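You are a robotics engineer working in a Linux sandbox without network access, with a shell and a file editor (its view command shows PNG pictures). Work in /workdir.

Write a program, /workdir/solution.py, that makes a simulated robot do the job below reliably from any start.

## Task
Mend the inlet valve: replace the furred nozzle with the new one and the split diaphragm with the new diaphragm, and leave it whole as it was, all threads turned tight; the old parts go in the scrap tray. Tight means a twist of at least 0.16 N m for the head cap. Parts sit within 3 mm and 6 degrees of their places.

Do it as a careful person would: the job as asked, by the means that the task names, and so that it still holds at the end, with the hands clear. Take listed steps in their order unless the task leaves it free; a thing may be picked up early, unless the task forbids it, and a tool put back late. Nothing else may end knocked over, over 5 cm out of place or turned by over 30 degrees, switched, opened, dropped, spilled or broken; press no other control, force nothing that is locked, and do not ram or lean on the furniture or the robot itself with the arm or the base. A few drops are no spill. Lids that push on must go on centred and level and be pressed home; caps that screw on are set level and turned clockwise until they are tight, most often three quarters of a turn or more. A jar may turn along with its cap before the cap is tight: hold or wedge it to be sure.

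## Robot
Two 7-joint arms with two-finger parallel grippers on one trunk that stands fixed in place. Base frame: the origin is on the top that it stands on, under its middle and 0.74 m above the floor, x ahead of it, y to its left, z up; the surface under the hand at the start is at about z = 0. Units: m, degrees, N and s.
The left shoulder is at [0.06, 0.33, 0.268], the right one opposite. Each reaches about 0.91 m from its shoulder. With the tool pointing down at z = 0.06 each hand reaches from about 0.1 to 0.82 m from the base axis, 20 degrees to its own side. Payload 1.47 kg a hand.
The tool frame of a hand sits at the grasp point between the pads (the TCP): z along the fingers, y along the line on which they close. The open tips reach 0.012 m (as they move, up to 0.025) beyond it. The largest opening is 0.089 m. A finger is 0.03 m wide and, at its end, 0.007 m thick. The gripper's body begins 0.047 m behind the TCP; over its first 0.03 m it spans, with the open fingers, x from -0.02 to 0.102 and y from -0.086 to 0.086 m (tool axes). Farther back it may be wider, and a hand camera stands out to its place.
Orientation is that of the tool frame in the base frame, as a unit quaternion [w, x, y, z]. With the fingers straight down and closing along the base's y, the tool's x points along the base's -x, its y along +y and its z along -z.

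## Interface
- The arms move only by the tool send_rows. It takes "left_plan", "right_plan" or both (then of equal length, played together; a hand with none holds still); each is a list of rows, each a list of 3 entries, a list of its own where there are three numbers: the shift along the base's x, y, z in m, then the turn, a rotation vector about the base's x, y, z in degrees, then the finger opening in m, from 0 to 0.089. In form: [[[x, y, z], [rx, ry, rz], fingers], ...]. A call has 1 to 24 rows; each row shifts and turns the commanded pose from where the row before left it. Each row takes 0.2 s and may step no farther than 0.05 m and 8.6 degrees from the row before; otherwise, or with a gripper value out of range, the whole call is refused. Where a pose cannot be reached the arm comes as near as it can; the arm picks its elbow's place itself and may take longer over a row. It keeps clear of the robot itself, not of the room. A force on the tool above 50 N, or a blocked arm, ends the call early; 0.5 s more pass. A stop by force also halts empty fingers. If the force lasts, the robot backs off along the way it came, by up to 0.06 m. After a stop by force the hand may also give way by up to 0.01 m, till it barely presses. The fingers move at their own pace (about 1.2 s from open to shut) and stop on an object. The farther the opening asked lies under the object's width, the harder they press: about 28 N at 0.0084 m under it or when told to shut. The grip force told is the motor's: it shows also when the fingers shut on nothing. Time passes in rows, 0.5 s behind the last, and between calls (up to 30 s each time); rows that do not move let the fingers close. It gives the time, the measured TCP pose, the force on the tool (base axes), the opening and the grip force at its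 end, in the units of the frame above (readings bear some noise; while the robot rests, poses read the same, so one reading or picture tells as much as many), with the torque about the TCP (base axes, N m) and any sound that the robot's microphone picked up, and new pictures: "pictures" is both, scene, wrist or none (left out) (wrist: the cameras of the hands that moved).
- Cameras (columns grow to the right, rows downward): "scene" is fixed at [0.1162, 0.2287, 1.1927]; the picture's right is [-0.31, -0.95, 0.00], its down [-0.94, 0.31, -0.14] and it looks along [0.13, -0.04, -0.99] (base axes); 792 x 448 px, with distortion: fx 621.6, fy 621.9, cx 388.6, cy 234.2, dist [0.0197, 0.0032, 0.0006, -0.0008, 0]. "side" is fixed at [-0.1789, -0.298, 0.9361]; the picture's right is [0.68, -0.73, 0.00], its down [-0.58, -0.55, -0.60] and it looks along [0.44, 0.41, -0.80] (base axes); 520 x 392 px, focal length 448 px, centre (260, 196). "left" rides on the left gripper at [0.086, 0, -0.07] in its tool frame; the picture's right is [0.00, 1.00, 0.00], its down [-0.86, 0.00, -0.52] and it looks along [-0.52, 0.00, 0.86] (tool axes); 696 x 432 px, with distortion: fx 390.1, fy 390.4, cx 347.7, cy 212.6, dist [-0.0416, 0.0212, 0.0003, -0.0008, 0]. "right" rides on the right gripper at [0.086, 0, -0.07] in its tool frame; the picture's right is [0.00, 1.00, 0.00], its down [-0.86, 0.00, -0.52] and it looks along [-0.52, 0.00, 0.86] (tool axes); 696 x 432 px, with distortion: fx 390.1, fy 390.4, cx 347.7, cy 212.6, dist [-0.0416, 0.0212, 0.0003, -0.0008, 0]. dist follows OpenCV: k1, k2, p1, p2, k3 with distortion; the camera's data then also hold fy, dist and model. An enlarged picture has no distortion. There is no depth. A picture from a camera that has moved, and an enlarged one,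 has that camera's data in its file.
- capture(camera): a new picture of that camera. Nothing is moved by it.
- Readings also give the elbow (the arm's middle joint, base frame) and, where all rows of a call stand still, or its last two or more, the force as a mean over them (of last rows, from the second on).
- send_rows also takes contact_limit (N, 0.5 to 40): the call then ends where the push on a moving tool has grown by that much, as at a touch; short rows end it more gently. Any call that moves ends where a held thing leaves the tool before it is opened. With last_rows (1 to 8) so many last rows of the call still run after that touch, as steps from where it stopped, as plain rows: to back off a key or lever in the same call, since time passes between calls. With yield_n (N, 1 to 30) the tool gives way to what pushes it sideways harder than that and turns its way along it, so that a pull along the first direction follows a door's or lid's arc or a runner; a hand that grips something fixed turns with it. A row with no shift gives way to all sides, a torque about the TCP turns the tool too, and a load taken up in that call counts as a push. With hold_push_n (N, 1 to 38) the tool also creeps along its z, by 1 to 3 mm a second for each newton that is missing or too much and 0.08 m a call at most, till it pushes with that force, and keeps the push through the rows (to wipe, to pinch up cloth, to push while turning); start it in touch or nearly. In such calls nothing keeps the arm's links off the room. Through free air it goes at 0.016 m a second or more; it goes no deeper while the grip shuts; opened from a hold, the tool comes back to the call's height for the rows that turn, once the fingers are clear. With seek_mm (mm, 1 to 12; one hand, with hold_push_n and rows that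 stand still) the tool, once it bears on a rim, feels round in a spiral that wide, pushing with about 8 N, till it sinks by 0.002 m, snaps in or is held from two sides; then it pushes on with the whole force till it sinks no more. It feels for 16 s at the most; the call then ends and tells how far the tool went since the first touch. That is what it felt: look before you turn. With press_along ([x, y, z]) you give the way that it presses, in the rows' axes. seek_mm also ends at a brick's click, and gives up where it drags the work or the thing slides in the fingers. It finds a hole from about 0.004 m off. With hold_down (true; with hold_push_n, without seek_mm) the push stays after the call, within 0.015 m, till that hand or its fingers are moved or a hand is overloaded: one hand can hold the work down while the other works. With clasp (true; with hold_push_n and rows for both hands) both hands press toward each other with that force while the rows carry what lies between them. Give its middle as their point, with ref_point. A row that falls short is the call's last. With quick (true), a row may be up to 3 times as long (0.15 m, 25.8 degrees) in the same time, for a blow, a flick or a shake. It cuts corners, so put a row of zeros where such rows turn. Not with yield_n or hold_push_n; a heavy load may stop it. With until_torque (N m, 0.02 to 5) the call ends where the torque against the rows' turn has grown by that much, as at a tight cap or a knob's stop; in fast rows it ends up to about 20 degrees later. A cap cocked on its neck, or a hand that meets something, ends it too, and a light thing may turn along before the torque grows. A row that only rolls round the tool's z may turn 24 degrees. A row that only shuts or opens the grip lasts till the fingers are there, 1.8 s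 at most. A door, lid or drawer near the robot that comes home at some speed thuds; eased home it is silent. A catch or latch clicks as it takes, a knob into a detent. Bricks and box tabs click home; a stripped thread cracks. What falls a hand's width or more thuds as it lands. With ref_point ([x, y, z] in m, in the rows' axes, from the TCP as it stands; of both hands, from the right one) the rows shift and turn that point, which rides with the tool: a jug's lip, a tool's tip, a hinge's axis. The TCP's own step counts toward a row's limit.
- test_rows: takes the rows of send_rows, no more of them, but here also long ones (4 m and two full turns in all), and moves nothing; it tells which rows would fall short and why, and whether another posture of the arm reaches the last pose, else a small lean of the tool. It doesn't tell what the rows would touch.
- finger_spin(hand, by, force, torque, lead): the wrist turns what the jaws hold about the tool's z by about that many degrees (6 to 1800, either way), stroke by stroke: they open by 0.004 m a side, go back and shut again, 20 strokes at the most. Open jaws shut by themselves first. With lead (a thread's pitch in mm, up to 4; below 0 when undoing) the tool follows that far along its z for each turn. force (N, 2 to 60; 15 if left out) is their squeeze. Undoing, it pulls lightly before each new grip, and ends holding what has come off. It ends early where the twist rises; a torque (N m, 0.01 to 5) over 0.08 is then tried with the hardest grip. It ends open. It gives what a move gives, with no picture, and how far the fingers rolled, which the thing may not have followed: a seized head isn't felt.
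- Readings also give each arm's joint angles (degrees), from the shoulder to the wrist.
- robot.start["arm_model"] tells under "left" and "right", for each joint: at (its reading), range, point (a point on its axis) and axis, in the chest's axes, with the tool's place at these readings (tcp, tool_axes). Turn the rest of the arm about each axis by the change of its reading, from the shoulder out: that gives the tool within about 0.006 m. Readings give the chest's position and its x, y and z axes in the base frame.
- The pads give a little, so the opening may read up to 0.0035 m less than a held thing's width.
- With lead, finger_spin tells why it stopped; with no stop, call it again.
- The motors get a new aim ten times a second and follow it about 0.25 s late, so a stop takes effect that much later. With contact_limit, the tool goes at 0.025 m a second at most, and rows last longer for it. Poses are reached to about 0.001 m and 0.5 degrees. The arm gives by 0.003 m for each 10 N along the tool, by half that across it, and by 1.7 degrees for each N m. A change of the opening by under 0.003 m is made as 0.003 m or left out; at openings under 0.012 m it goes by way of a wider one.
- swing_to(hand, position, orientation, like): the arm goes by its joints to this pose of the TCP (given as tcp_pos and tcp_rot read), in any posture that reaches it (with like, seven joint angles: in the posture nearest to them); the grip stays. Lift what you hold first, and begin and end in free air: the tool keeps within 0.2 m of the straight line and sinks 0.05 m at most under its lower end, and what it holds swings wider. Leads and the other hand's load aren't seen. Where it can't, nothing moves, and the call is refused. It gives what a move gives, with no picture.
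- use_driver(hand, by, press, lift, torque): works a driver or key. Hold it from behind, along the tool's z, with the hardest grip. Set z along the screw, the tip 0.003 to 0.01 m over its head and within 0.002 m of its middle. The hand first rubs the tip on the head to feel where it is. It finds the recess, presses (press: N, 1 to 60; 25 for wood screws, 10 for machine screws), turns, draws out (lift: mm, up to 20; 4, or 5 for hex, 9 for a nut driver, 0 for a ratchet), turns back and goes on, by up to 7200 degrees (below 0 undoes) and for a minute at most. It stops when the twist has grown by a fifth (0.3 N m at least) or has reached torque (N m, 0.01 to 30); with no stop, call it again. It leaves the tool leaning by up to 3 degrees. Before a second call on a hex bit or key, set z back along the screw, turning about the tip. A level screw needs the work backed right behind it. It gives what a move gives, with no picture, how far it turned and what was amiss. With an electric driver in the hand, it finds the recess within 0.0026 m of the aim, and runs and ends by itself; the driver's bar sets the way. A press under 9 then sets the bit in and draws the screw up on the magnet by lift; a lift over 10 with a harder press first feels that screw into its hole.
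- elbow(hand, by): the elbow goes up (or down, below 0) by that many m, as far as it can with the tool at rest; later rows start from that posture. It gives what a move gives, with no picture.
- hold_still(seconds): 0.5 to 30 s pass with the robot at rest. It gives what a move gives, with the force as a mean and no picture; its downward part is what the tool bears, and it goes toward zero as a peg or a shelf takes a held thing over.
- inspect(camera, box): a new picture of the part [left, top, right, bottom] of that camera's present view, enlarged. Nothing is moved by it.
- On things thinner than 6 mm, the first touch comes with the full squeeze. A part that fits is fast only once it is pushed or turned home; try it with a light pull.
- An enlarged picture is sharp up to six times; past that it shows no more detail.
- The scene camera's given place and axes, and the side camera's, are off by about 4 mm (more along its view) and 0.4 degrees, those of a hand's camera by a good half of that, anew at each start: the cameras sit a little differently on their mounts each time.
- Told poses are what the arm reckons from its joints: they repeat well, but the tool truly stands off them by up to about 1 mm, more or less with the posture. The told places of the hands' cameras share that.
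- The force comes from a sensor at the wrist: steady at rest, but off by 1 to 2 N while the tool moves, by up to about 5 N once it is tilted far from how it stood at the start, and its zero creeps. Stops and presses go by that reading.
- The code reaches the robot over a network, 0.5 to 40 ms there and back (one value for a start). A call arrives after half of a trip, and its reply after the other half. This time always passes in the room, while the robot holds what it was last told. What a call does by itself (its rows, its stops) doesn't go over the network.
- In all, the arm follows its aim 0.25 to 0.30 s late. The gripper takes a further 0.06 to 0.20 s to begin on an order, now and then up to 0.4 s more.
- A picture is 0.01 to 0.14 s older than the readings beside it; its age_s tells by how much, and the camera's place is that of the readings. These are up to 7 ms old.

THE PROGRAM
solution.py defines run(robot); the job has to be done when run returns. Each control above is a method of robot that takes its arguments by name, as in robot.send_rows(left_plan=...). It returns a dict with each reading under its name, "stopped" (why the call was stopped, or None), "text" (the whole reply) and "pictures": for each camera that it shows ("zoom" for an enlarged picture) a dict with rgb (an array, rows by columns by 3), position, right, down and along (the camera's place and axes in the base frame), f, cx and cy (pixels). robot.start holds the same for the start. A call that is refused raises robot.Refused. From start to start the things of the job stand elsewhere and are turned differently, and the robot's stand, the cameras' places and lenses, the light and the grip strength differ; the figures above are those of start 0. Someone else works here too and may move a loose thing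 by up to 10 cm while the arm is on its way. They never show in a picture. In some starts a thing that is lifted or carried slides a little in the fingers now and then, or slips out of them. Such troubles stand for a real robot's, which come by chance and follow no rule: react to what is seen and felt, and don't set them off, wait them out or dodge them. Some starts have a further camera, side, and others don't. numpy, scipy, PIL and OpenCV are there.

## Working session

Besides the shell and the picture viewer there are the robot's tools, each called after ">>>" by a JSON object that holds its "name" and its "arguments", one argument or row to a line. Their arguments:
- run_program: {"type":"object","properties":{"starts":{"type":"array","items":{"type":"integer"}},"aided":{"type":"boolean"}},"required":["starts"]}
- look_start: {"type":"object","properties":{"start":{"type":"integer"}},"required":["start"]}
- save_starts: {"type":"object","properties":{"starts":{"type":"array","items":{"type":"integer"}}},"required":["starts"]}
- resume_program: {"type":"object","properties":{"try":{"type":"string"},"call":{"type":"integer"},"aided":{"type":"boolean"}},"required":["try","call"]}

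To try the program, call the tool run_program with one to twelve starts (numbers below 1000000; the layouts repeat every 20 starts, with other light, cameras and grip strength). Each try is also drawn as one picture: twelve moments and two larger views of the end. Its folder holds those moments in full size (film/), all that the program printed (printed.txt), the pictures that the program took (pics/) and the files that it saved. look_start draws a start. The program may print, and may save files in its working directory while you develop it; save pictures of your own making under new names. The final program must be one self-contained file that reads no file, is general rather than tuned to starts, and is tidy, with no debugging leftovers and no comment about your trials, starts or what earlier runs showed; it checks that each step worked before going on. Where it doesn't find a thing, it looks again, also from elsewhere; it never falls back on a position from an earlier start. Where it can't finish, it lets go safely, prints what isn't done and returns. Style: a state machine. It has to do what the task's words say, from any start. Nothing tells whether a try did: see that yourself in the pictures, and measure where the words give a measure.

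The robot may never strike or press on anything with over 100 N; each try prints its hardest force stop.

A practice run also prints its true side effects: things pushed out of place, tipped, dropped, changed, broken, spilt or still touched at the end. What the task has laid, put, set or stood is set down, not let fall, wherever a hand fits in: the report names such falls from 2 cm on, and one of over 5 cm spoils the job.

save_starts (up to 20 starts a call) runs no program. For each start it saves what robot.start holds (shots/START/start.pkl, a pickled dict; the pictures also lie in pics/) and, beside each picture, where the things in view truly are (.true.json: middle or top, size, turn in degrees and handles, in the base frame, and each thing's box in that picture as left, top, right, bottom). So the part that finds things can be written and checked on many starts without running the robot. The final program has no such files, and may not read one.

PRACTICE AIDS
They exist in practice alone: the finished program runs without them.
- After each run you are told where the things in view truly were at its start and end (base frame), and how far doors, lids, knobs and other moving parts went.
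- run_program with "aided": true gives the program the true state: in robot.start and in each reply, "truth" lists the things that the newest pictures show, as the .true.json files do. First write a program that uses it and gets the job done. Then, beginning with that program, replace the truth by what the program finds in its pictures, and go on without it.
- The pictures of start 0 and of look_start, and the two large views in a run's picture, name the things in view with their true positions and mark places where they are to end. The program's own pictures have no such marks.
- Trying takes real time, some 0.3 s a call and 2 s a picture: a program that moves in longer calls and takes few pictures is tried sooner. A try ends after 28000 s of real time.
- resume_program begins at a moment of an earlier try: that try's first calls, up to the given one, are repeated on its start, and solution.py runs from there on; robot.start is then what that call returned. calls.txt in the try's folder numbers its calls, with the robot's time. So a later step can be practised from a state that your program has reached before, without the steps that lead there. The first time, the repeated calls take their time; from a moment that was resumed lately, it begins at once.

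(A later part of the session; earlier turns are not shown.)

```bash
cd /workdir; cat src/p4*.py src/p5*.py
```

```text
# ----------------------------------------------------------------------------------------------- arms

WIDE_OPEN, LOOKING = 0.089, 0.06


class Arm:
    """The kinematics of one arm, with the elbow up.

    Its polar coordinates are the azimuth, radius and height of the TCP about the shoulder, the spin of the
    tool, which is 0 with the camera outwards, and two numbers for the tool's lean.
    """

    def __init__(self, start, side, tool):
        model = start["arm_model"][side]
        chest = np.array(start["chest axes"]).T
        self.points = np.array(model["point"]) @ chest.T + start["chest position"]
        self.axes = unit(np.array(model["axis"]) @ chest.T)
        self.at, self.limits, self.tool = np.array(model["at"]), np.array(model["range"]), tool
        self.base, self.hand_length = self.points[0, :2], -apply(inverse(tool), self.points[5])[2]
        self.inward = -np.sign(self.base[1])
        self.refused = []     # poses that it was found not to reach

    def polar(self, poses):
        offset, x, z = poses[..., :2, 3] - self.base, poses[..., :3, 0], poses[..., :3, 2]
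        levelled = x[..., :2] + z[..., :2] * x[..., 2:] / np.maximum(1 - z[..., 2:], 1e-6)
        azimuth, spin, towards = (np.degrees(np.arctan2(v[..., 1], v[..., 0])) for v in (offset, levelled, z))
        lean, towards = np.degrees(np.arccos(np.clip(-z[..., 2], -1, 1))), np.radians(towards - azimuth)
        return np.stack([azimuth, np.linalg.norm(offset, axis=-1), poses[..., 2, 3], wrapped(spin - azimuth),
                         lean * np.sin(towards), -lean * np.cos(towards)], -1)

    def pose(self, azimuth, radius, height, spin=0.0, *lean):
        return (shift(*self.base, height) @ turn(Z, azimuth) @ shift(radius) @ turn([*(lean or (0, 0)), 0])
                @ turn(Z, spin) @ turn(X, 180))

    def sweep(self, start, end, step):
        """Poses after start, up to end, along a line in polar coordinates."""
        a, b = self.polar(start), self.polar(end)
        count = 1
        while True:
            poses = [self.pose(*(a + (b - a) * k / count)) for k in range(count + 1)]
            excess = max(max(apart(p, q) / step, length(turn_between(p, q)) / 8) for p, q in zip(poses, poses[1:]))
            if excess <= 1 and np.abs(b - a).max() < 30 * count:
                return poses[1:]
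            count = max(int(count * excess), count) + 1

    def awkwardness(self, poses, spun=True):
        """A first guess at how badly each of the poses suits the arm, with or without regard to their spin."""
        azimuth, radius, _, spin, *lean = self.polar(poses).T
        lean, spin = np.hypot(*lean), np.abs(spin) * spun
        stretch = np.linalg.norm(poses[..., :3, 3] - self.hand_length * poses[..., :3, 2] - self.points[0], axis=-1).T
        other_arm = np.linalg.norm(poses[..., :2, 3] - self.base * (1, -1), axis=-1).T
        refusals = sum(np.linalg.norm(poses[..., :3, 3] - bad[:3, 3], axis=-1).T < 0.1 for bad in self.refused)
        cost = ((lean / 40) ** 2 + spin / 900 + np.maximum(spin - 115, 0) / 40
                + np.maximum(azimuth * self.inward - 60, 0) / 15 + 25 * np.maximum(0.34 - other_arm, 0)
                + 15 * np.maximum(0.29 - stretch, 0) + 6 * np.maximum(stretch - 0.52, 0) + 0.4 * refusals)
        beyond = (lean > 66) | (spin > 152) | (radius < 0.13) | (other_arm < 0.18) | (stretch < 0.235) | (stretch > 0.7)
        return np.where(beyond, np.inf, cost)

    def chain(self, joints):
        """The tool's pose, and a point and the axis of each joint."""
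        pose, points, axes = np.eye(4), [], []
        for point, axis, change in zip(self.points, self.axes, joints - self.at):
            points.append(apply(pose, point))
            axes.append(pose[:3, :3] @ axis)
            pose = pose @ shift(*point) @ turn(axis, change) @ shift(*-point)
        return pose @ self.tool, np.array(points), np.array(axes)

    def solve(self, pose):
        """Joint angles well within their limits that give the pose, or None."""
        if any(apart(pose, bad) < 0.025 and length(turn_between(pose, bad)) < 20 for bad in self.refused):
            return None
        azimuth, _, _, spin, _, _ = self.polar(pose)
        joints = np.array([azimuth * self.inward, 0, 0, 90, 0, 90, -spin * self.inward])
        for _ in range(40):
            tool, points, axes = self.chain(joints)
            error = np.concatenate([pose[:3, 3] - tool[:3, 3], 0.3 * np.radians(turn_between(tool, pose))])
            if length(error) < 0.5 * MM:
                within = (joints > self.limits[:, 0] + 7) & (joints < self.limits[:, 1] - 7)
                return joints if within.all() else None
            slope = np.hstack([np.cross(axes, tool[:3, 3] - points), 0.3 * axes]).T
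            slope[:, 2] = 0
            step = np.degrees(slope.T @ np.linalg.solve(slope @ slope.T + 1e-4 * np.eye(6), error))
            joints = joints + step * min(1.0, 25 / np.abs(step).max())
        return None

    def wrist(self, joints):
        """Points along the middle of the forearm's outer half and of the wrist."""
        points = self.chain(joints)[1]
        return np.vstack([np.linspace(points[3], points[5], 9)[4:], (points[5] + points[6]) / 2])


class Hand:
    """One arm's gripper, force sensor and camera. aim is the commanded pose, and pose the measured one."""

    def __init__(self, robot, side):
        self.robot, self.side = robot, side
        self.note(robot.start)
        self.arm = Arm(robot.start, side, self.pose)
        self.aim, self.opening = self.pose, WIDE_OPEN
        self.lens = robot.start["pictures"][side]
        self.mount = inverse(self.pose) @ View(self.lens).pose
        self.tint = (0.0, 0.0)
        self.load = self.hold = None      # the part in the fingers, and its pose in the tool's frame
        self.home = self.arm.pose(-55 * self.arm.inward, 0.42, 0.42)
        self.home_joints = self.arm.solve(self.home).tolist()

    @property
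    def idle(self):
        return apart(self.aim, self.home) < 0.01

    def note(self, reply):
        w, x, y, z = reply[self.side + "_tcp_rot"]
        self.pose = shift(*reply[self.side + "_tcp_pos"])
        self.pose[:3, :3] = Rotation.from_quat([x, y, z, w]).as_matrix()
        self.width = reply[self.side + "_grip_width"]
        self.force, self.torque = np.array(reply[self.side + "_ft_force"]), np.array(reply[self.side + "_torque"])
        self.settled = False

    def settle(self):
        if not self.settled:
            self.note(self.robot.hold_still(seconds=0.5))
            self.settled = True

    def rows(self, path):
        """Rows through the poses, and the aim that they leave after the robot's rounding."""
        rows, aim = [], self.aim
        for pose in path:
            step, spin = np.round(pose[:3, 3] - aim[:3, 3], 4), np.round(turn_between(aim, pose), 1)
            rows.append([step.tolist(), spin.tolist(), round(float(self.opening), 4)])
            aim = stepped(aim, step, spin)
        return {self.side + "_plan": rows}, aim

    def can_follow(self, path, onward):
        picks = np.linspace(len(path) - 1, 0, min(len(path), 20)).round().astype(int)[::-1]
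        reply = self.robot.test_rows(**self.rows([*(path[k] for k in picks), *onward])[0])
        return not any("would fall short" in key for key in reply)

    def follow(self, path, **limits):
        """Goes through the poses, one a row. Tells whether something stopped it."""
        for first in range(0, len(path), 24):
            plan, self.aim = self.rows(path[first:first + 24])
            reply = self.robot.send_rows(**plan, **limits)
            self.note(reply)
            if reply["stopped"]:
                self.aim = self.pose
            self.check_load()
            if reply["stopped"]:
                return True
        return False

    def go(self, path, **limits):
        """Follows a path through free air."""
        if self.follow(path, **limits):
            raise Trouble(f"the {self.side} hand met something on its way")
        for _ in range(3):
            if apart(self.pose, path[-1]) < 1.5 * MM and length(turn_between(self.pose, path[-1])) < 1.0:
                return
            if self.settled:
                self.aim = self.pose
                self.follow(line(self.aim, path[-1], 0.01), contact_limit=10)
            self.settle()
        if apart(self.pose, path[-1]) > 4 * MM or length(turn_between(self.pose, path[-1])) > 2.5:
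            self.aim = self.pose
            raise Trouble(f"the {self.side} hand fell short of its goal")

    def go_straight(self, goal, step=0.02, **limits):
        self.go(line(self.aim, goal, step), **limits)

    def feel(self, goal, force, step=MM):
        """Creeps towards the goal. Tells whether it touched something on the way."""
        return self.follow(line(self.aim, goal, step), contact_limit=force)

    def seek(self, direction):
        """Presses in a direction and feels round until the held part sinks into its seat."""
        plan, _ = self.rows([self.aim])
        self.note(self.robot.send_rows(**plan, hold_push_n=8, seek_mm=4, press_along=np.round(direction, 3).tolist()))
        self.aim = self.pose
        self.check_load()

    def swing_home(self):
        """Takes the home pose by the joints, so that the posture is known too."""
        x, y, z, w = Rotation.from_matrix(self.home[:3, :3]).as_quat().tolist()
        self.note(self.robot.swing_to(hand=self.side, position=self.home[:3, 3].tolist(), orientation=[w, x, y, z],
                                      like=self.home_joints))
        self.aim = self.home if apart(self.pose, self.home) < 3 * MM else self.pose

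    def set_fingers(self, opening):
        self.opening = opening
        self.follow([self.aim])

    def open(self, opening):
        self.load = self.hold = None
        self.set_fingers(opening)

    def close_on(self, part):
        self.set_fingers(part.grip.squeeze)
        if abs(self.width - part.grip.width + 0.5 * MM) > 3.2 * MM:
            self.open(part.grip.opening)
            part.measured = part.fitted
            raise Trouble(f"the fingers did not close on the {part.name}")

    def check_load(self):
        if self.load and self.width < self.load.grip.width - 4.5 * MM:
            part, part.pose, part.measured = self.load, self.pose @ self.hold, False
            self.load = self.hold = None
            raise Trouble(f"the {part.name} slipped out of the fingers")

    def look(self, point=None, radius=None, past_load=True):
        """A view from the hand's camera, enlarged round the point if one is given."""
        self.settle()
        camera, screen = self.pose @ self.mount, [(fingers(round(self.width, 4)), self.pose)]
        if self.load and past_load:
            screen.append((self.load.shape, self.pose @ self.hold))
        if point is not None:
            whole = View(self.lens, camera)
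            half = np.clip(radius * whole.scale(point), 42, None) * whole.size / whole.size[1]
            if half[1] < 0.4 * whole.size[1]:
                middle = np.clip(whole.project(point), half, whole.size - half - 1)
                box = np.concatenate([middle - half, middle + half]).round().astype(int).tolist()
                return View(self.robot.inspect(camera=self.side, box=box)["pictures"]["zoom"], camera, screen, self.tint)
        return View(self.robot.capture(camera=self.side)["pictures"][self.side], camera, screen, self.tint)

    def calibrate(self, views):
        """Corrects the camera's mount by where the fingers show, and learns the table's tint."""
        seen = [View({**self.lens, "rgb": view.rgb}, self.mount) for view in views]
        fit = Fit(fingers(round(self.width, 4)), np.eye(4), seen, (10, 10, 10, 0.3, 0.3, 0.3))
        if fit.support < 0.55:
            raise Trouble(f"the {self.side} camera does not show its fingers")
        correction = inverse(self.mount) @ inverse(fit.pose) @ self.mount
        self.mount = self.mount @ correction
        self.tint = np.median(np.vstack([view.tones[view.unscreened] for view in views]), 0)[:2]
        return [View({**self.lens, "rgb": view.rgb}, view.pose @ correction, view.screen, self.tint) for view in views]


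# ------------------------------------------------------------------------------------------- planning

HOVER = 50 * MM
STROKE = 45.0
TOUCHING = 1.4 * MM


class Places(NamedTuple):
    """Poses that a part may have, what each costs, and the direction in which it comes and goes."""
    poses: np.ndarray
    costs: object = 0.0
    way: np.ndarray = Z


class Pick(NamedTuple):
    """A way to pick a part up."""
    hand: Hand
    grip: Grip
    start: np.ndarray     # the part's pose
    tool: np.ndarray      # the tool's pose
    cost: float


def cheapest(guesses, extra, patience, bound=np.inf):
    """The index and cost of the best choice, where extra(index) is added to a guess but is slow to work out."""
    best, least, since = None, bound, 0
    for index in np.argsort(guesses):
        if guesses[index] >= least - 0.05 or since > patience:
            break
        cost, since = guesses[index] + extra(index), since + (best is not None)
        if cost < least:
            best, least, since = index, cost, 0
    return best, (np.inf if best is None else least)


def fouls(grip, pose):
    """Whether the hand, at a pose in a part's frame, comes too near what it has to avoid of that part."""
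    local = inverse(grip.avoid.frame) @ pose
    return any(grip.avoid.distance(apply(local, points)).min() < gap
               for points, gap in ((finger_points(grip), MM), (PALM.skin(14 * MM), 7 * MM)))


@lru_cache(maxsize=None)
def grasps(grip):
    """The tool's poses in a part's frame that give the pads enough of it, each with a cost."""
    found = []
    heights = np.linspace(*grip.between, 41)
    aheads, depths = np.arange(-15 * MM, 15.5 * MM, grip.step), np.arange(-3 * MM, 16 * MM, grip.step / 2)
    for flip, pitch, ahead, deep in itertools.product(grip.flips, grip.pitches, aheads, depths):
        pose = (shift(z=heights.mean()) @ turn(Z, flip) @ turn(Y, 180 + pitch)
                @ shift(ahead, 0, deep - fingertip(grip.width)))
        x, _, z = apply(inverse(pose), np.outer(heights, Z)).T
        inside = np.minimum(15 * MM - np.abs(x), fingertip(grip.width) - MM - z)
        held, pose = (inside > 0).mean() * np.ptp(heights), grip.frame @ pose
        if held < 0.55 * grip.enough or inside.max() < 3 * MM or (grip.avoid and fouls(grip, pose)):
            continue
        found.append((pose, 2 * max(1 - held / grip.enough, 0) + 0.4 * max(1 - inside.max() / (7 * MM), 0)
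                      + abs(ahead) / (60 * MM) + abs(deep) / (200 * MM) + flip / 90))
    return np.array([pose for pose, _ in found]), np.array([cost for _, cost in found])


@lru_cache(maxsize=None)
def finger_points(grip):
    """Points on the fingers, both open for a grip and shut."""
    return np.vstack([fingers(round(opening, 4)).skin(4.5 * MM) for opening in (grip.opening, grip.width)])


@lru_cache(maxsize=None)
def tip_points(grip):
    """A few points on the ends of the fingers, both open for a grip and shut."""
    return np.array([(x * MM, side * (opening / 2 + y * MM), fingertip(opening) - z * MM)
                     for opening, y in ((grip.width, 2), (grip.opening, 7)) for side in (-1, 1)
                     for x, z in ((-16, 20), (-16, 0), (-6, 0), (6, 0), (16, 0), (16, 20))])


class Planner:
    """Chooses grips and paths that keep a hand clear of the table and of the things in a scene."""

    def __init__(self, hand, scene):
        self.hand, self.arm = hand, hand.arm
        self.least = -MM if hand.load else TOUCHING     # the least room round a part; less will do once it is held
        self.solids = [(solid, inverse(pose @ solid.frame)) for shape, pose in scene for solid in shape.solids]
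        hulls = [apply(pose, hull) for shape, pose in scene for hull in shape.hulls]
        self.lows, self.highs = np.array([h.min(0) for h in hulls]), np.array([h.max(0) for h in hulls])

    def clearance(self, points, enough=0.025):
        """How far a set of points, or each of several sets, keeps from the table and the scene."""
        room, flat = np.minimum(points[..., 2], enough), points.reshape(-1, 3)
        near = ((self.lows < flat.max(0) + enough) & (self.highs > flat.min(0) - enough)).all(1)
        for k in np.flatnonzero(near):
            close = ((points > self.lows[k] - enough) & (points < self.highs[k] + enough)).all(-1)
            if close.any():
                solid, back = self.solids[k]
                room[close] = np.minimum(room[close], solid.distance(apply(back, points[close])))
        return room.min(-1)

    def room(self, pose, points):
        """The clearance of the hand at a pose; points are those of its fingers and its load."""
        palm = self.clearance(apply(pose, PALM.skin(14 * MM)), 0.03) - 5 * MM
        return palm if palm < 0 else min(palm, self.clearance(apply(pose, points)))

    def reaches(self, pose):
        joints = self.arm.solve(pose)
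        return joints is not None and self.clearance(self.arm.wrist(joints), 0.07) > 0.06

    def crowding(self, pose, grip, way):
        """The cost of having the fingers round a part at this pose, and of getting there and away."""
        points = finger_points(grip)
        own = self.room(pose, points)
        if own < self.least:
            return np.inf
        around = [backed(pose, d) for d in (8 * MM, 25 * MM, HOVER)] + [shift(*way * d) @ pose for d in (0.02, HOVER)]
        room = min(self.room(other, points) for other in around)
        if room < self.least or not all(self.reaches(other) for other in (pose, around[2], around[4])):
            return np.inf
        return max(9 * MM - room, 0) / (5 * MM) + max(TOUCHING - own, 0) / MM

    def guesses(self, places, grasp, grip):
        """A quick estimate of what each of the places costs, which rules out most of those that leave no room."""
        poses = places.poses @ grasp
        lowest = (poses[:, 2, :3] @ PALM.corners.T).min(1) + poses[:, 2, 3]
        costs = np.where(lowest < 4 * MM, np.inf, self.arm.awkwardness(poses) + places.costs)
        best = np.argsort(costs)[:min(np.isfinite(costs).sum(), 72)]
        result = np.full(len(poses), np.inf)
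        if len(best):
            tips = tip_points(grip) @ poses[best, :3, :3].transpose(0, 2, 1) + poses[best, None, :3, 3]
            result[best] = np.where(self.clearance(tips, 3 * MM) < self.least, np.inf, costs[best])
        return result

    def visit(self, places, grasp, grip):
        """The best of the places for a part that is held with this grasp, and its cost."""
        best, cost = cheapest(self.guesses(places, grasp, grip),
                              lambda k: self.crowding(places.poses[k] @ grasp, grip, places.way), 6)
        return (None if best is None else places.poses[best]), cost

    def pick(self, grip, starts, goals, bound):
        """The best way to pick a part up from one of the starts so that it can be put in one of the goals."""
        poses, costs = grasps(grip)
        guesses = np.full((len(poses), 2), np.inf)
        guesses[:, 0] = [self.guesses(starts, pose, grip).min() for pose in poses]
        for k in np.flatnonzero(costs + guesses[:, 0] < bound):
            guesses[k, 1] = self.guesses(goals, poses[k], grip).min()
        found = {}

        def extra(k):
            found[k], cost = self.visit(starts, poses[k], grip)
            return cost if found[k] is None else cost + self.visit(goals, poses[k], grip)[1] - guesses[k].sum()

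        best, cost = cheapest(costs + guesses.sum(1), extra, 20, bound)
        return None if best is None else Pick(self.hand, grip, found[best], found[best] @ poses[best], cost)

    def twisting_grip(self, cap):
        """The tool's pose on the cap in the middle of a stroke, and the cost."""
        grasp = shift(z=cap.grip.between.mean() + fingertip(cap.grip.width) - 3 * MM) @ turn(Y, 180)
        strokes = np.array([cap.alike(cap.pose) @ turn(Z, by) @ grasp for by in (0, -STROKE, STROKE)])
        best, cost = cheapest(self.arm.awkwardness(strokes).max(1),
                              lambda k: max(self.crowding(other, cap.grip, Z) for other in strokes[:, k]), 24)
        return (None if best is None else strokes[0, best]), cost

    def outlook(self, point, radius, earlier, hiders):
        """A pose from which the camera sees all round the point, and from another side than the earlier eyes."""
        poses = np.array([shift(*point) @ turn(Z, spin) @ turn(Y, 180 + lean) @ shift(-0.02 + 0.22 * height, 0, -height)
                          for spin in range(0, 360, 20) for lean in (0, -20, 20)
                          for height in np.array([0.11, 0.18, 0.28]) + radius])
        eyes = (poses @ self.hand.mount)[:, :3, 3]
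        guesses = self.arm.awkwardness(poses) + 4 * np.linalg.norm(eyes - point, axis=1)
        for eye in earlier:
            guesses += np.maximum(50 - np.degrees(np.arccos(np.clip(unit(eyes - point) @ unit(eye - point), -1, 1))), 0) / 15
        probes = point + Round.circle(min(radius, 0.02), 0.004, 8)

        def extra(k):
            if self.room(poses[k], self.points()) < 0.02 or not self.reaches(poses[k]):
                return np.inf
            return 4 * hidden(probes, eyes[k], hiders).mean()

        best, cost = cheapest(guesses, extra, 25)
        return (None if best is None else poses[best]), cost

    def points(self):
        """Points on the fingers as they are, and on what they hold."""
        points = fingers(round(self.hand.width, 3)).skin(7 * MM)
        if self.hand.load:
            points = np.vstack([points, apply(self.hand.hold, self.hand.load.shape.skin(6 * MM))])
        return points

    def path(self, goal, step=0.03):
        """A path up, across and down to the goal, as low as keeps clear."""
        start, points = self.hand.aim, self.points()
        needed = min(0.018, self.room(start, points) - MM, self.room(goal, points) - MM)
        best, most = None, -np.inf
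        for height in np.arange(min(max(start[2, 3], goal[2, 3]), 0.24), 0.51, 0.025):
            corners = [start] + [raised(pose, max(height - pose[2, 3], 0)) for pose in (start, goal)] + [goal]
            legs = [(a, b) for a, b in zip(corners, corners[1:]) if not np.allclose(a, b)] or [(start, goal)]
            room = min(self.room(pose, points) for leg in legs for pose in self.arm.sweep(*leg, 0.015))
            if room > most:
                best, most = legs, room
            if room >= needed:
                break
        if most < min(needed, 4 * MM):
            raise Trouble(f"no clear path for the {self.hand.side} hand")
        return [pose for leg in best for pose in self.arm.sweep(*leg, step)]
```

```bash
cd /workdir; cat src/p6*.py
```

```text
# -------------------------------------------------------------------------------------------- finding

STATIONS = ((-20, 0.46), (0, 0.22), (60, 0.38))    # azimuth inwards and radius of the survey's pictures


def attitudes(part, point, views, blobs):
    """Poses near the point in which a part's patch would show as these blobs: the best few, and those of each rest."""
    axis, tilts = (Y, range(0, 181, 15)) if part.is_round else (X, (-90, 0, 90))
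    slope = np.vstack([(view.project(point + np.eye(3) * MM) - view.project(point)).T / MM for view in views])
    centres = np.concatenate([blob.mean(0) for blob in blobs])
    matches = []
    for tilt, yaw in itertools.product(tilts, range(0, 360, 15)):
        if part.is_round and yaw and not tilt % 180:
            continue
        pose = shift(*point) @ turn(Z, yaw) @ turn(axis, tilt) @ shift(*-part.patch.middle)
        for _ in range(3):
            masks = [view.silhouette([(part.patch, pose)]) for view in views]
            moments = [cv2.moments(mask.astype(np.uint8)) for mask in masks]
            shown = np.array([m[key] / max(m["m00"], 1) for m in moments for key in ("m10", "m01")])
            pose = shift(*np.linalg.lstsq(slope, centres - shown, rcond=None)[0]) @ pose
        shared = [mask[blob[:, 1], blob[:, 0]].sum() for mask, blob in zip(masks, blobs)]
        overlap = sum(both / (m["m00"] + len(blob) - both) for both, m, blob in zip(shared, moments, blobs))
        sunk = max(-apply(pose, part.shape.corners)[:, 2].min() - 2 * MM, 0)
        matches.append((overlap - 30 * sunk, tilt, pose))
    poses, taken = [], Counter()
    for _, tilt, pose in sorted(matches, key=lambda match: -match[0]):
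        if len(poses) < 5 or (abs(tilt) in part.kind.rests and taken[tilt] < 2):
            poses.append(pose)
            taken[tilt] += 1
    return poses


class Bench:
    """The things on the table, the hands, and the looking that tells where the things are."""

    def __init__(self, robot):
        self.hands = [Hand(robot, side) for side in ("right", "left")]
        self.valve = Thing("valve", STAND, "blue", BASE.solids[0], Shape(FLOAT_ARM.at(FLOAT_POSE)[0]))
        self.tray = Thing("scrap tray", TRAY, "red", Box((-74, 74), (-54, 54), (0, 30)))
        self.block = Thing("spares block", BLOCK, "wood", BLOCK.solids[0])
        self.leaflet = Thing("leaflet", LEAFLET, "white", LEAFLET.solids[0], Shape(LEAFLET.solids[1]))
        self.old_nozzle = Part("furred nozzle", "nozzle", "brown")
        self.new_nozzle = Part("new nozzle", "nozzle", "red")
        self.ring = Part("seat ring", "ring", "pale")
        self.old_diaphragm = Part("split diaphragm", "diaphragm", "grey")
        self.new_diaphragm = Part("new diaphragm", "diaphragm", "black")
        self.cap = Part("head cap", "cap", "white")
        self.float = Part("float arm", "float", "blue")
        self.pin = Part("pivot pin", "pin", "orange")
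        self.spares = [self.new_nozzle, self.new_diaphragm]
        self.scrap = [self.old_nozzle, self.old_diaphragm]
        self.parts = [self.old_nozzle, self.new_nozzle, self.ring, self.old_diaphragm, self.new_diaphragm,
                      self.cap, self.float, self.pin]     # in the order in which they go on
        self.things = [self.valve, self.tray, self.block, self.leaflet, *self.parts]
        self.overview = []                             # the last views of the whole table
        self.bare = np.zeros(PLAN.shape[:2], bool)     # where the plan shows bare table

    def scene(self, *without):
        left_out = [*without, *(hand.load for hand in self.hands)]
        return [(ROBOT, np.eye(4))] + [(thing.shape, thing.pose) for thing in self.things
                                       if thing.pose is not None and thing not in left_out]

    def planner(self, hand, *without):
        return Planner(hand, self.scene(*without))

    def holder(self, part):
        return next((hand for hand in self.hands if hand.load is part), None)

    def park(self, hand):
        if not hand.idle:
            hand.go(self.planner(hand).path(hand.home))

    def travel(self, hand, goal, *onward):
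        """Takes a hand to a pose through free air, if it can reach that and the poses that are to follow."""
        for other in self.hands:
            if other is not hand:
                self.park(other)
        path = self.planner(hand).path(goal)
        if not hand.can_follow(path, onward):
            hand.arm.refused += [goal, *onward]
            raise Trouble(f"the {hand.side} hand cannot reach its goal")
        hand.go(path)

    def view_of(self, point, radius, margin, earlier=()):
        """A view of a ball round the point, from whichever hand gets the better one."""
        busy = [hand for hand in self.hands if hand.load]
        hiders = self.scene(*(thing for thing in self.things if not thing.measured))
        offers = [(*self.planner(hand).outlook(point, radius, earlier, hiders), hand) for hand in busy or self.hands]
        pose, _, hand = min(offers, key=lambda offer: offer[1] + 0.5 * offer[2].idle)
        if pose is None:
            raise Trouble("no camera can be brought to look there")
        if not busy:
            hand.opening = LOOKING
        self.travel(hand, pose)
        return hand.look(point, radius + margin)

    def tour(self):
        """Views of the whole table, from high above all things. The cameras are calibrated on the way."""
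        views = []
        for hand in reversed(self.hands):
            if hand.load:
                continue
            hand.opening, seen = LOOKING, []
            for azimuth, radius in STATIONS:
                self.travel(hand, hand.arm.pose(azimuth * hand.arm.inward, radius, 0.46, 0, 0, -10))
                seen.append(hand.look())
            views += hand.calibrate(seen)
        self.overview = views
        return views

    def colouring(self, thing, pose, views):
        """How much of a thing's patch has its colour in the views, were it at that pose."""
        scene = self.scene(thing)
        shares = [view.filling(thing.patch, pose, thing.colour, scene) for view in views]
        shares = [share for share in shares if share is not None]
        return float(np.mean(shares)) if shares else 0.0

    def sighting(self, thing, pose, views, slack, frame=None):
        """The fit of a thing near a pose, with its merit: what its edges and its colour say for it.

        The float arm's long edges fit wherever it lies along them, so it is judged by its weakest freedom.
        """
        fit = Fit(thing.shape, pose, views, slack, self.scene(thing), frame)
        edges = fit.weakest if thing is self.float else fit.support
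        fit.merit = edges * min(self.colouring(thing, fit.pose, views) / 0.6, 1.0)
        return fit

    def locate(self, thing, views):
        """Looks for an upright thing all over the views. Tells whether it was found."""
        places = sorted(upright_places(thing.outline, views, 8), key=lambda p: -self.colouring(thing, p, views))
        fits = [self.sighting(thing, place, views, (10, 10, 0, 0, 0, 3)) for place in places[:3]]
        rough = max(fits, key=lambda fit: fit.merit).pose
        fits += [self.sighting(thing, rough @ turn(Z, flip), views, (20, 20, 0, 0, 0, 3)) for flip in (0, 180)]
        best = max(fits, key=lambda fit: fit.merit)
        thing.measured = best.merit > 0.4
        if thing.measured:
            thing.pose = best.pose
        return thing.measured

    def map_table(self, views):
        votes = 0.0
        for view in views:
            open_to_view = view.unscreened & ~view.silhouette(self.scene())
            votes += on_plan(view, np.where(view.coloured("table"), 1, -1).astype(np.float32) * open_to_view, 0.0)
        self.bare = cv2.medianBlur((votes > 0.3).astype(np.uint8), 7) > 0

    def shun(self, place):
        """Notes that the table is not bare at a place."""
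        self.bare &= np.linalg.norm(PLAN - place[:2, 3], axis=2) > 0.04

    def spots(self, part, tilts, above=0.0):
        """Places for a part on bare table, well away from all other things and near the valve."""
        free = self.bare.astype(np.uint8)
        for shape, pose in self.scene(part):
            for hull in shape.hulls:
                cv2.fillConvexPoly(free, cv2.convexHull(cells(apply(pose, hull))), 0)
        room = cv2.distanceTransform(free, cv2.DIST_L2, 5) * CELL
        grid = PLAN[::7, ::7][room[::7, ::7] > 0.03]
        turned = np.array([turn(Z, yaw) @ rest for rest in part.resting(tilts) for yaw in range(0, 360, 15)])
        outline = part.shape.skin(length(part.shape.size) / 6)
        clear = np.array([sample(room, cells(apply(pose, outline)[None, :, :2] + grid[:, None])).min(1)
                          for pose in turned]).T
        tools = np.array([shift(*point) @ turn(X, 180) for point in grid])
        reach = np.min([hand.arm.awkwardness(tools, spun=False) + hand.idle for hand in self.hands], 0)
        reach += 20 * np.maximum(0.25 - np.linalg.norm(grid, axis=1), 0)
        costs = (np.maximum(0.085 - clear, 0) / 0.025 + np.where(clear < 0.02, np.inf, 0)
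                 + (reach + 2 * np.linalg.norm(grid - self.valve.pose[:2, 3], axis=1))[:, None])
        poses, prices = [], []
        while len(poses) < 8 * len(turned) and np.isfinite(costs).any():
            k = np.argmin(costs.min(1))
            poses += [shift(*grid[k], above) @ pose for pose in turned]
            prices += list(costs[k])
            costs[np.linalg.norm(grid - grid[k], axis=1) < 0.07] = np.inf
        if not poses:
            raise Trouble(f"there is no room on the table for the {part.name}")
        return Places(np.array(poses), np.array(prices))

    def patches(self, part, view, height):
        """The patches in a view that may be the part at that height: their places, pixels and likelihoods."""
        floors = [self.valve, self.block, self.tray, *(other for other in self.parts if other.fitted)]
        masked = (view.silhouette(self.scene(part, *(floor for floor in floors if floor.colour != part.colour)), 3)
                  | view.silhouette(self.scene(part), 3, above=height + 0.025))
        ground = (view.coloured("table") | view.coloured("wood")).astype(np.float32)
        found = []
        for pixels in view.blobs(part.colour, masked):
            centre = pixels.mean(0)
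            point = view.on_level(centre, height)[0]
            size = len(pixels) / view.scale(point) ** 2 / (0.75 * np.sort(part.patch.size)[1:].prod())
            if 0.15 < size < 2.0 and (point[:2] > PLAN[0, 0]).all() and (point[:2] < PLAN[-1, -1]).all():
                around = centre + Round.circle(0.75 * part.patch.size.max() * view.scale(point), 0, 24)[:, :2]
                found.append((point, pixels, min(size, 1 / size) * (0.1 + sample(ground, around).mean())))
        return found

    def candidates(self, part, views):
        """Points on the table where the part may lie, the likeliest first."""
        height = part.patch.size.min() / 2
        found = [(point, odds) for view in views for point, _, odds in self.patches(part, view, height)]
        points = []
        while found:
            point, _ = max(found, key=lambda a: a[1] + sum(b[1] for b in found if length(a[0] - b[0]) < 0.03))
            found = [other for other in found if length(other[0] - point) > 0.04]
            points.append(point)
        return points

    def examine(self, part, point):
        """Measures a part that seems to lie about the point, from two sides. Tells whether it is there."""
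        views, blobs = [], []
        for margin in (0.035, 0.02):
            views.append(self.view_of(point, part.radius, margin, [view.eye for view in views]))
            patches = self.patches(part, views[-1], point[2])
            if not patches:
                return False
            point, pixels, _ = max(patches, key=lambda patch: patch[2] / (0.03 + length(patch[0] - point)))
            blobs.append(pixels)
        most = 0.35
        for pose in attitudes(part, point, views, blobs):
            fit = self.sighting(part, pose, views, (3, 3, 3, 10, 10, 0 if part.is_round else 10), pose)
            rest = part.settled(fit.pose, self.levels(apply(fit.pose, part.shape.middle)))
            sunk = apply(fit.pose, part.shape.corners)[:, 2].min() < -3 * MM
            merit = fit.merit * (1.15 if rest is not None else 0.5 if sunk else 1.0)
            if merit > most:
                most, part.pose, part.measured = merit, fit.pose if rest is None else rest, True
        return part.measured

    def levels(self, point):
        """The heights on which a part may stand at a point: the valve's plate, the tray, the table or the block."""
        for thing in (self.valve, self.tray):
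            slab = thing.shape.solids[0]
            if thing.measured and (np.abs(apply(inverse(thing.pose @ slab.frame), point)) < slab.half)[:2].all():
                return [2 * slab.half[2]]
        return [0.0, BLOCK.high[2]]

    def seat_of(self, part):
        """The part's pose in its seat, and the direction in which it comes out."""
        return self.valve.pose @ part.seat.pose, self.valve.pose[:3, :3] @ part.seat.way

    def askew(self, part, home, view):
        if not part.seat.askew:
            return False
        fit = Fit(part.shape, home, [view], (4, 4, 0, 8, 8, 0), self.scene(part))
        return angle(fit.pose[:3, 2], home[:3, 2]) > part.seat.askew

    def check_seat(self, part, view):
        """Notes from a view whether a part is in its seat, and whether it is home there."""
        home, _ = self.seat_of(part)
        fit = self.sighting(part, home, [view], part.slack)
        host = Fit(part.seat.host, self.valve.pose, [view], (3, 3, 0, 0, 0, 0), [(part.shape, fit.pose)])
        error = apart(fit.pose, host.pose @ part.seat.pose if host.support > 0.5 and host.share > 0.3 else home)
        part.fitted = part.measured = fit.merit > 0.35 and error < 6 * MM
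        part.suspect = part.fitted and (error > part.seat.play or self.askew(part, home, view))
        if part.fitted:
            part.pose = fit.pose if part.suspect else home

    def find_on_valve(self, part, point):
        """Looks for a part that was last known near the valve's top: in its seat, part way in, or lying there."""
        home, way = self.seat_of(part)
        self.check_seat(part, self.view_of(apply(home, part.shape.middle), part.radius, 0.01))
        if not part.measured and self.examine(part, point):
            offset = part.pose[:3, 3] - home[:3, 3]
            out, tilt = offset @ way, angle(part.pose[:3, 2], home[:3, 2])
            part.fitted = length(offset - out * way) < 4 * MM and out < part.seat.depth + 3 * MM and tilt < 12
            part.suspect = part.fitted and out > 3 * MM

    def find(self, part):
        """Looks for a part round where it last was, and then all over the table."""
        last, views = None if part.pose is None else part.middle, self.overview
        part.fitted = False
        if last is not None:
            if length(last - apply(self.seat_of(part)[0], part.shape.middle)) < 0.1:
                self.find_on_valve(part, last)
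            if part.measured:
                return
            views = [self.view_of(last * (1, 1, 0), 0.12, 1.0)]
        for fresh in (False, True):
            for point in self.candidates(part, self.tour() if fresh else views)[:3]:
                if self.examine(part, point):
                    return
        raise Trouble(f"the {part.name} is nowhere to be seen")

    def in_tray(self, part):
        local = apply(inverse(self.tray.pose), part.middle)
        return bool((np.abs(local) < TRAY.high).all())
```

```bash
cd /workdir; cat src/p7*.py
```

```text
# ------------------------------------------------------------------------------------------- handling

TIGHT = 0.25    # N m: the twist that the cap is given


class Thread(Enum):
    FREE = "the cap is off its thread"
    ENGAGED = "the cap is on its thread"
    TIGHT = "the cap has been given its twist"


class Fitter:
    """Takes parts, carries them, sets them down or into the valve, and turns the cap."""

    def __init__(self, bench):
        self.bench = bench
        self.thread = Thread.ENGAGED

    def choose(self, part, starts, goals):
        """The best way to pick a part up for one of the goals, with the first of its grips that serves, or None."""
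        hands = sorted(self.bench.hands, key=lambda hand: hand.arm.awkwardness(starts.poses, spun=False).min())
        for grip in part.kind.grips:
            best, bound = None, 12.0
            for hand in hands:
                pick = self.bench.planner(hand, part).pick(grip, starts, goals, bound - 0.5 * hand.idle)
                if pick:
                    best, bound = pick, pick.cost + 0.5 * hand.idle
            if best:
                return best
        return None

    def present_places(self, part):
        return Places(part.alike(part.pose), 0.0, self.bench.seat_of(part)[1] if part.fitted else Z)

    def seat_places(self, part):
        home, way = self.bench.seat_of(part)
        return Places(part.alike(home), 0.0, way)

    def tray_places(self, part):
        bench = self.bench
        others = [other.middle for other in bench.parts if other is not part]
        poses, costs = [], []
        for x, y, rest in itertools.product((-36, 0, 36), (-12, 0, 12), part.resting(part.kind.rests)):
            point = apply(bench.tray.pose, (x * MM, y * MM, TRAY_FLOOR))
            if all(length(point - other) > 0.04 for other in others):
                poses += [shift(*point) @ turn(Z, yaw) @ rest for yaw in range(0, 360, 15)]
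                costs += [0.0 if x else 0.3] * 24
        return Places(np.array(poses), np.array(costs))

    def table_places(self, part):
        """Sets of places on the table, the best first: in the part's usual rest, tipped so that it falls into
        that, in another rest from which it can be brought to those, and in any rest at all."""
        bench, kind = self.bench, part.kind
        goals = [bench.spots(part, kind.rests[:1])]
        yield goals[0]
        if kind.tips:
            goals.append(bench.spots(part, kind.tips, above=6 * MM))
            yield goals[1]
        others = bench.spots(part, kind.rests[1:])
        if bench.holder(part) or self.choose(part, self.present_places(part), others):
            for goal in goals:
                costs = others.costs
                while pick := self.choose(part, Places(others.poses, costs), goal):
                    yield Places(part.alike(pick.start))
                    costs = np.where(others.poses[:, :3, 2] @ pick.start[:3, 2] > 0.85, np.inf, costs)
            yield others

    def sight_seat(self, hand, part):
        """Looks at a part's seat and corrects where the valve is. Gives the shift that this makes."""
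        bench, seat = self.bench, part.seat
        valve = bench.valve.pose
        shape = Shape(*seat.host.solids, *(part.shape.at(inverse(valve) @ part.pose) if part.fitted else ()))
        view = hand.look(apply(valve, seat.mouth), 0.04)
        fit = Fit(shape, valve, [view], (3, 3, 0, 0, 0, 0), bench.scene(part))
        if fit.support < 0.25 or fit.share < 0.15:
            raise Unseen(f"the seat of the {part.name} does not show")
        correction = fit.pose @ inverse(valve)
        for thing in (bench.valve, *(other for other in bench.parts if other.fitted)):
            thing.pose = correction @ thing.pose
        return correction

    def sight_loose(self, hand, thing):
        """Looks at a loose thing and corrects where it is. Gives the shift that this makes."""
        fit = self.bench.sighting(thing, thing.pose, [hand.look(thing.middle, thing.radius + 8 * MM)], thing.slack)
        if fit.merit < 0.35:
            thing.measured = False
            raise Trouble(f"the {thing.name} is not where it was")
        correction, thing.pose = fit.pose @ inverse(thing.pose), fit.pose
        return correction

    def sight_load(self, hand):
        """Looks how the part sits between the fingers, which squash it if it is soft."""
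        part, pose = hand.load, hand.pose @ hand.hold
        view = hand.look(apply(pose, part.shape.middle), part.radius + 8 * MM, past_load=False)
        squashed = hand.pose @ np.diag([1, min((hand.width + 0.2 * MM) / part.grip.width, 1), 1, 1]) @ hand.hold
        across = hand.pose[:3, 1]
        falling = aligning(hand.pose[:3, 2], across * across[2] - Z) @ hand.pose
        fit = Fit(part.shape, squashed, [view], (0.3, 0.3, 6, 0, 10, 0), self.bench.scene(), falling)
        if fit.support < 0.25:
            raise Unseen(f"the {part.name} does not show between the fingers")
        seen = fit.pose @ inverse(squashed) @ pose
        if apart(seen, pose) > 2 * MM or length(turn_between(seen, pose)) > 4:
            hand.hold = inverse(hand.pose) @ seen

    def reach_round(self, hand, part, tool):
        """Brings the open fingers round a part, after a last look at it."""
        hand.opening = part.grip.opening
        self.bench.travel(hand, backed(tool, HOVER), tool)
        tool = (self.sight_seat if part.fitted else self.sight_loose)(hand, part) @ tool
        hand.go_straight(backed(tool, HOVER - 12 * MM))
        if hand.follow(line(hand.aim, tool, 4 * MM), contact_limit=5):
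            hand.go_straight(backed(tool, HOVER), 0.01)
            part.measured = part.fitted
            raise Trouble(f"the fingers met something on their way round the {part.name}")

    def take(self, part, pick):
        """Picks a part up, out of its seat if it is in it."""
        hand, part.grip = pick.hand, pick.grip
        way, depth = (self.bench.seat_of(part)[1], part.seat.depth) if part.fitted else (Z, 0.0)
        self.reach_round(hand, part, pick.tool)
        hand.close_on(part)
        hand.load, hand.hold = part, inverse(hand.aim) @ part.pose
        if hand.follow(line(hand.aim, shift(*way * (depth + 10 * MM)) @ hand.aim, 4 * MM), contact_limit=15):
            self.let_go(hand)
            part.measured = part.fitted
            if part is self.bench.cap and part.fitted:
                self.thread = Thread.ENGAGED
            raise Trouble(f"the {part.name} does not come free")
        part.fitted = part.suspect = False

    def bring(self, part, choices):
        """Has a hand hold a part for the first of some sets of places that it can go to. Gives hand and place."""
        bench = self.bench
        for places in choices:
            if not bench.holder(part) and (pick := self.choose(part, self.present_places(part), places)):
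                self.take(part, pick)
            if hand := bench.holder(part):
                place, _ = bench.planner(hand).visit(places, inverse(hand.hold), part.grip)
                if place is not None:
                    return hand, place
        if part.awkward and not part.fitted and not bench.holder(part):
            part.measured = False
        part.awkward = True
        raise Trouble(f"no grip suits the {part.name} as it is")

    def let_go(self, hand):
        """Opens the fingers and draws them back."""
        part = hand.load
        part.pose, part.awkward = hand.pose @ hand.hold, False
        hand.open(part.grip.opening)
        hand.go_straight(backed(hand.aim, HOVER), 0.01)

    def set_down(self, hand, place, floor=None):
        """Sets the held part down gently in a place on the table or on a loose floor."""
        part, tool = hand.load, place @ inverse(hand.hold)
        rests = part.settled(place, (0.0, TRAY_FLOOR)) is not None
        self.bench.travel(hand, raised(tool, 0.035), tool, backed(tool, HOVER))
        if floor:
            place = self.sight_loose(hand, floor) @ place
        with suppress(Unseen):
            self.sight_load(hand)
        tool = place @ inverse(hand.hold)
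        if hand.follow(line(hand.aim, raised(tool, 6 * MM), 4 * MM), contact_limit=3):
            if hand.pose[2, 3] > tool[2, 3] + 12 * MM:
                self.bench.shun(place)
                raise Trouble(f"something is in the way of the {part.name}")
        else:
            hand.feel(raised(tool, -6 * MM if rests else 0.0), 2.0)
        part.measured = False
        self.let_go(hand)
        if rests:
            part.pose, part.measured = place, True
            self.sight_loose(hand, part)

    def insert(self, hand, place):
        """Puts the held part into its seat, and looks whether it sits right."""
        bench, part, seat = self.bench, hand.load, hand.load.seat
        way, tool = bench.seat_of(part)[1], place @ inverse(hand.hold)
        peek = backed(shift(*way * (seat.depth + 10 * MM)) @ tool, 0.03)
        aside = peek @ shift(*(apply(inverse(peek) @ bench.valve.pose, seat.mouth)[:2] - seat.sight))
        planner = bench.planner(hand)
        if planner.room(aside, planner.points()) > 6 * MM and planner.reaches(aside):
            peek = aside
        bench.travel(hand, peek, tool, backed(tool, HOVER))
        with suppress(Unseen):
            place = self.sight_seat(hand, part) @ place
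        self.sight_load(hand)
        tool = place @ inverse(hand.hold)
        hand.go(planner.path(shift(*way * (seat.depth + 6 * MM)) @ tool, 0.012))
        hand.feel(shift(*way * -3 * MM) @ tool, 4.0)
        if not self.press_home(hand, place, way):
            part.awkward = True
            hand.go_straight(shift(*way * (seat.depth + 8 * MM)) @ hand.aim, 4 * MM)
            raise Misfit(f"the {part.name} does not go into its seat")
        part.measured = False
        self.let_go(hand)
        bench.check_seat(part, hand.look(part.middle, part.radius + 14 * MM))
        if part.suspect:
            raise Misfit(f"the {part.name} does not sit right")

    def press_home(self, hand, place, way):
        """Feels round for the seat while the held part stands short of its place. Tells whether it gets there."""
        def short_and_wide():
            offset = (hand.pose @ hand.hold)[:3, 3] - place[:3, 3]
            return offset @ way, length(np.cross(offset, way))

        allowed, before = hand.load.seat.short, np.inf
        if short_and_wide()[0] > allowed:
            with suppress(Unseen):
                self.sight_load(hand)
        short, wide = short_and_wide()[0], 0.0
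        while allowed < short < before - MM and wide < 3 * MM:
            hand.seek(-way)
            before, (short, wide) = short, short_and_wide()
        return short < allowed + 1.5 * MM and wide < 6 * MM

    def put_aside(self, part):
        self.set_down(*self.bring(part, self.table_places(part)))

    def scrap(self, part):
        self.set_down(*self.bring(part, [self.tray_places(part)]), self.bench.tray)

    def fit(self, part):
        self.insert(*self.bring(part, [self.seat_places(part)]))

    @contextmanager
    def hand_round(self, cap):
        """Keeps a hand round the cap in the valve. Gives it and the tool's pose in the cap's frame."""
        offers = [(*self.bench.planner(hand, cap).twisting_grip(cap), hand) for hand in self.bench.hands]
        tool, _, hand = min(offers, key=lambda offer: offer[1] + 0.5 * offer[2].idle)
        if tool is None:
            raise Trouble("no hand can turn the cap")
        self.reach_round(hand, cap, tool)
        self.thread = Thread.ENGAGED
        try:
            yield hand, inverse(cap.pose) @ hand.aim
        finally:
            hand.open(cap.grip.opening)
            hand.go_straight(backed(hand.aim, HOVER))

    def turns_in(self, cap):
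        """By how many turns the cap is reckoned to be down its thread."""
        return (self.bench.seat_of(cap)[0][2, 3] - cap.pose[2, 3]) / CAP_LEAD

    def twist(self, hand, grasp, start, end, step, **limits):
        """Turns the gripped cap from one angle to another, following its thread. Tells whether that was stopped."""
        cap, before = self.bench.cap, hand.pose
        turns_in = self.turns_in(cap)
        goal = raised(cap.pose, np.clip((end - start) / 360, turns_in - CAP_TURNS, turns_in) * CAP_LEAD)
        stopped = hand.follow(line(hand.aim, goal @ turn(Z, end) @ grasp, 0.01, step), **limits)
        turned = turn_between(before, hand.pose)[2] / 360
        cap.pose = raised(cap.pose, np.clip(turned, turns_in - CAP_TURNS, turns_in) * CAP_LEAD)
        return stopped

    def regrip(self, hand, grasp, at):
        """Grips the cap anew at an angle. Gives what the twist read while the fingers were open."""
        cap = self.bench.cap
        hand.open(cap.grip.opening)
        hand.go(line(hand.aim, cap.pose @ turn(Z, at) @ grasp, 0.01, 22))
        hand.settle()
        zero = hand.torque[2]
        hand.close_on(cap)
        return zero

    @staticmethod
    def lifts(hand):
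        """Whether what the hand grips follows a light pull."""
        hand.settle()
        rest, force = hand.aim, hand.force[2]
        hand.follow([raised(rest, k * MM) for k in (1, 2, 3)])
        hand.settle()
        pull = force - hand.force[2]
        hand.follow([rest])
        return pull < 2.5

    def unscrew(self, cap):
        """Turns the cap until a light pull lifts it, and leaves it there."""
        with self.hand_round(cap) as (hand, grasp):
            for _ in range(28):
                self.regrip(hand, grasp, -STROKE)
                if self.twist(hand, grasp, -STROKE, STROKE, 15, until_torque=1.2):
                    raise Trouble("the cap does not turn")
                if self.turns_in(cap) < 0.04 and self.lifts(hand):
                    self.thread = Thread.FREE
                    return
            raise Trouble("the cap does not come off its thread")

    def tighten(self, cap):
        """Runs the cap down its thread, and then creeps up to the twist that it needs."""
        with self.hand_round(cap) as (hand, grasp):
            for _ in range(28):
                zero = self.regrip(hand, grasp, STROKE)
                step = 10 if self.turns_in(cap) < CAP_TURNS - 0.6 else 4
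                if not self.twist(hand, grasp, STROKE, -STROKE, step, until_torque=0.08):
                    hand.settle()
                    if hand.torque[2] - zero < 0.07:
                        continue
                for at in np.arange(turn_between(cap.pose @ grasp, hand.aim)[2], -STROKE - 10, -2):
                    hand.settle()
                    if hand.torque[2] - zero > TIGHT:
                        cap.suspect = self.turns_in(cap) < CAP_TURNS - 0.5
                        if cap.suspect:
                            raise Misfit("the cap sticks before it is down")
                        self.thread = Thread.TIGHT
                        return
                    self.twist(hand, grasp, at, at - 2, 3)
            cap.suspect = True
            raise Misfit("the cap does not get tight")


# -------------------------------------------------------------------------------------- state machine

class State(Enum):
    SURVEY = "survey the table"
    FIND = "find the {}"
    UNSCREW = "unscrew the {}"
    PUT_ASIDE = "put the {} aside"
    SCRAP = "put the {} in the scrap tray"
    FIT = "fit the {}"
    TIGHTEN = "tighten the {}"
    CHECK = "check the finished work"
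    DONE = "nothing"


class Job:
    """The state machine. Each state acts on one thing; what is then known of the things decides the next state."""

    TRIES, STEPS = 8, 100

    def __init__(self, robot):
        self.bench = Bench(robot)
        self.fitter = fitter = Fitter(self.bench)
        self.troubles = (Trouble, robot.Refused)
        self.failures = Counter()
        self.surveyed = self.checked = False
        self.actions = {State.SURVEY: self.survey, State.FIND: self.find, State.UNSCREW: fitter.unscrew,
                        State.PUT_ASIDE: fitter.put_aside, State.SCRAP: fitter.scrap, State.FIT: fitter.fit,
                        State.TIGHTEN: fitter.tighten, State.CHECK: self.check}

    @property
    def stack(self):
        """The parts in the valve, the innermost first."""
        return [part for part in self.bench.parts if part.fitted]

    def next_state(self):
        """The next state and its thing. A part left in the fingers by a failure gets every second try as it is."""
        bench = self.bench
        if not self.surveyed:
            return State.SURVEY, bench.valve
        for thing in (*bench.parts, bench.tray):
            if not thing.measured:
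                return State.FIND, thing
        state, part = self.next_work()
        for other in bench.parts:
            if other.awkward or bench.holder(other) and (other is not part or self.failures[state, part] % 2 == 0):
                return State.PUT_ASIDE, other
        return state, part

    def next_work(self):
        """Strips the valve down to what may stay in it, and builds it up from there."""
        bench, stack = self.bench, self.stack
        wanted = [part for part in bench.parts if part not in bench.scrap]
        for part in bench.scrap:
            if not part.fitted and (bench.holder(part) or not bench.in_tray(part)):
                return State.SCRAP, part
        for part in wanted:
            if not part.fitted and not bench.holder(part) and part.middle[2] > BODY.low[2]:
                return State.PUT_ASIDE, part
        if stack != wanted[:len(stack)] or any(part.suspect for part in stack):
            if stack[-1] is bench.cap and self.fitter.thread is not Thread.FREE:
                return State.UNSCREW, bench.cap
            return State.SCRAP if stack[-1] in bench.scrap else State.PUT_ASIDE, stack[-1]
        if bench.cap.fitted and self.fitter.thread is not Thread.TIGHT:
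            return State.TIGHTEN, bench.cap
        if stack != wanted:
            return State.FIT, wanted[len(stack)]
        return State.DONE if self.checked else State.CHECK, bench.valve

    def survey(self, valve):
        bench = self.bench
        for hand in bench.hands:
            hand.go_straight(raised(hand.aim, max(hand.home[2, 3] - hand.aim[2, 3], 0)))
        for hand in bench.hands:
            hand.swing_home()
        views = bench.tour()
        valve.shape = WHOLE_VALVE
        if not bench.locate(valve, views):
            raise Trouble("the valve is nowhere to be seen")
        for thing in (bench.leaflet, bench.tray, bench.block):
            bench.locate(thing, views)
        valve.shape = STAND
        for part in bench.parts:
            if part not in bench.spares:
                part.pose = valve.pose @ (CAP_POSE if part is bench.cap else part.seat.pose)
                part.fitted = part.measured = True
        bench.map_table(views)
        self.surveyed = True

    def find(self, thing):
        if isinstance(thing, Part):
            self.bench.find(thing)
        elif not self.bench.locate(thing, self.bench.tour()):
            raise Trouble(f"the {thing.name} is nowhere to be seen")

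    def check(self, valve):
        """Looks once more at the tray and at the top of the valve."""
        bench = self.bench
        view = bench.view_of(bench.tray.middle, bench.tray.radius, 0.01)
        for thing in (bench.tray, *bench.scrap):
            thing.measured = bench.sighting(thing, thing.pose, [view], thing.slack).merit > 0.35
        view = bench.view_of(apply(valve.pose, PIN_SEAT.mouth), 0.06, 1.0)
        for part in (bench.float, bench.pin):
            bench.check_seat(part, view)
        self.checked = True

    def let_go_safely(self):
        """Sets down what a hand still holds, wherever it first touches if need be, and takes both hands away."""
        for hand in self.bench.hands:
            if hand.load:
                with suppress(*self.troubles):
                    self.fitter.put_aside(hand.load)
            if hand.load:
                with suppress(*self.troubles):
                    hand.feel(raised(hand.aim, -hand.aim[2, 3]), 2.0, 5 * MM)
                    self.fitter.let_go(hand)
        for hand in self.bench.hands:
            with suppress(*self.troubles):
                self.bench.park(hand)

    def undone(self):
        bench = self.bench
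        steps = [(State.SCRAP, part) for part in bench.scrap
                 if not (part.measured and bench.tray.measured and bench.in_tray(part))]
        steps += [(State.FIT, part) for part in bench.parts
                  if part not in bench.scrap and not (part.fitted and part.measured)]
        if self.fitter.thread is not Thread.TIGHT:
            steps.append((State.TIGHTEN, bench.cap))
        return [state.value.format(thing.name) for state, thing in steps] or [State.CHECK.value]

    def run(self):
        for _ in range(self.STEPS):
            state, thing = step = self.next_state()
            if state is State.DONE or self.failures[step] >= self.TRIES:
                break
            try:
                self.actions[state](thing)
            except self.troubles as trouble:
                print(f"Could not {state.value.format(thing.name)}: {trouble}.")
                self.failures[step] += 1
                below = [part for part in self.stack if part is not thing]
                if isinstance(trouble, Misfit) and self.failures[step] % 2 == 0 and below:
                    below[-1].suspect = True
        self.let_go_safely()
        print("The valve is mended." if state is State.DONE else "Not done: " + "; ".join(self.undone()) + ".")


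def run(robot):
    Job(robot).run()
```

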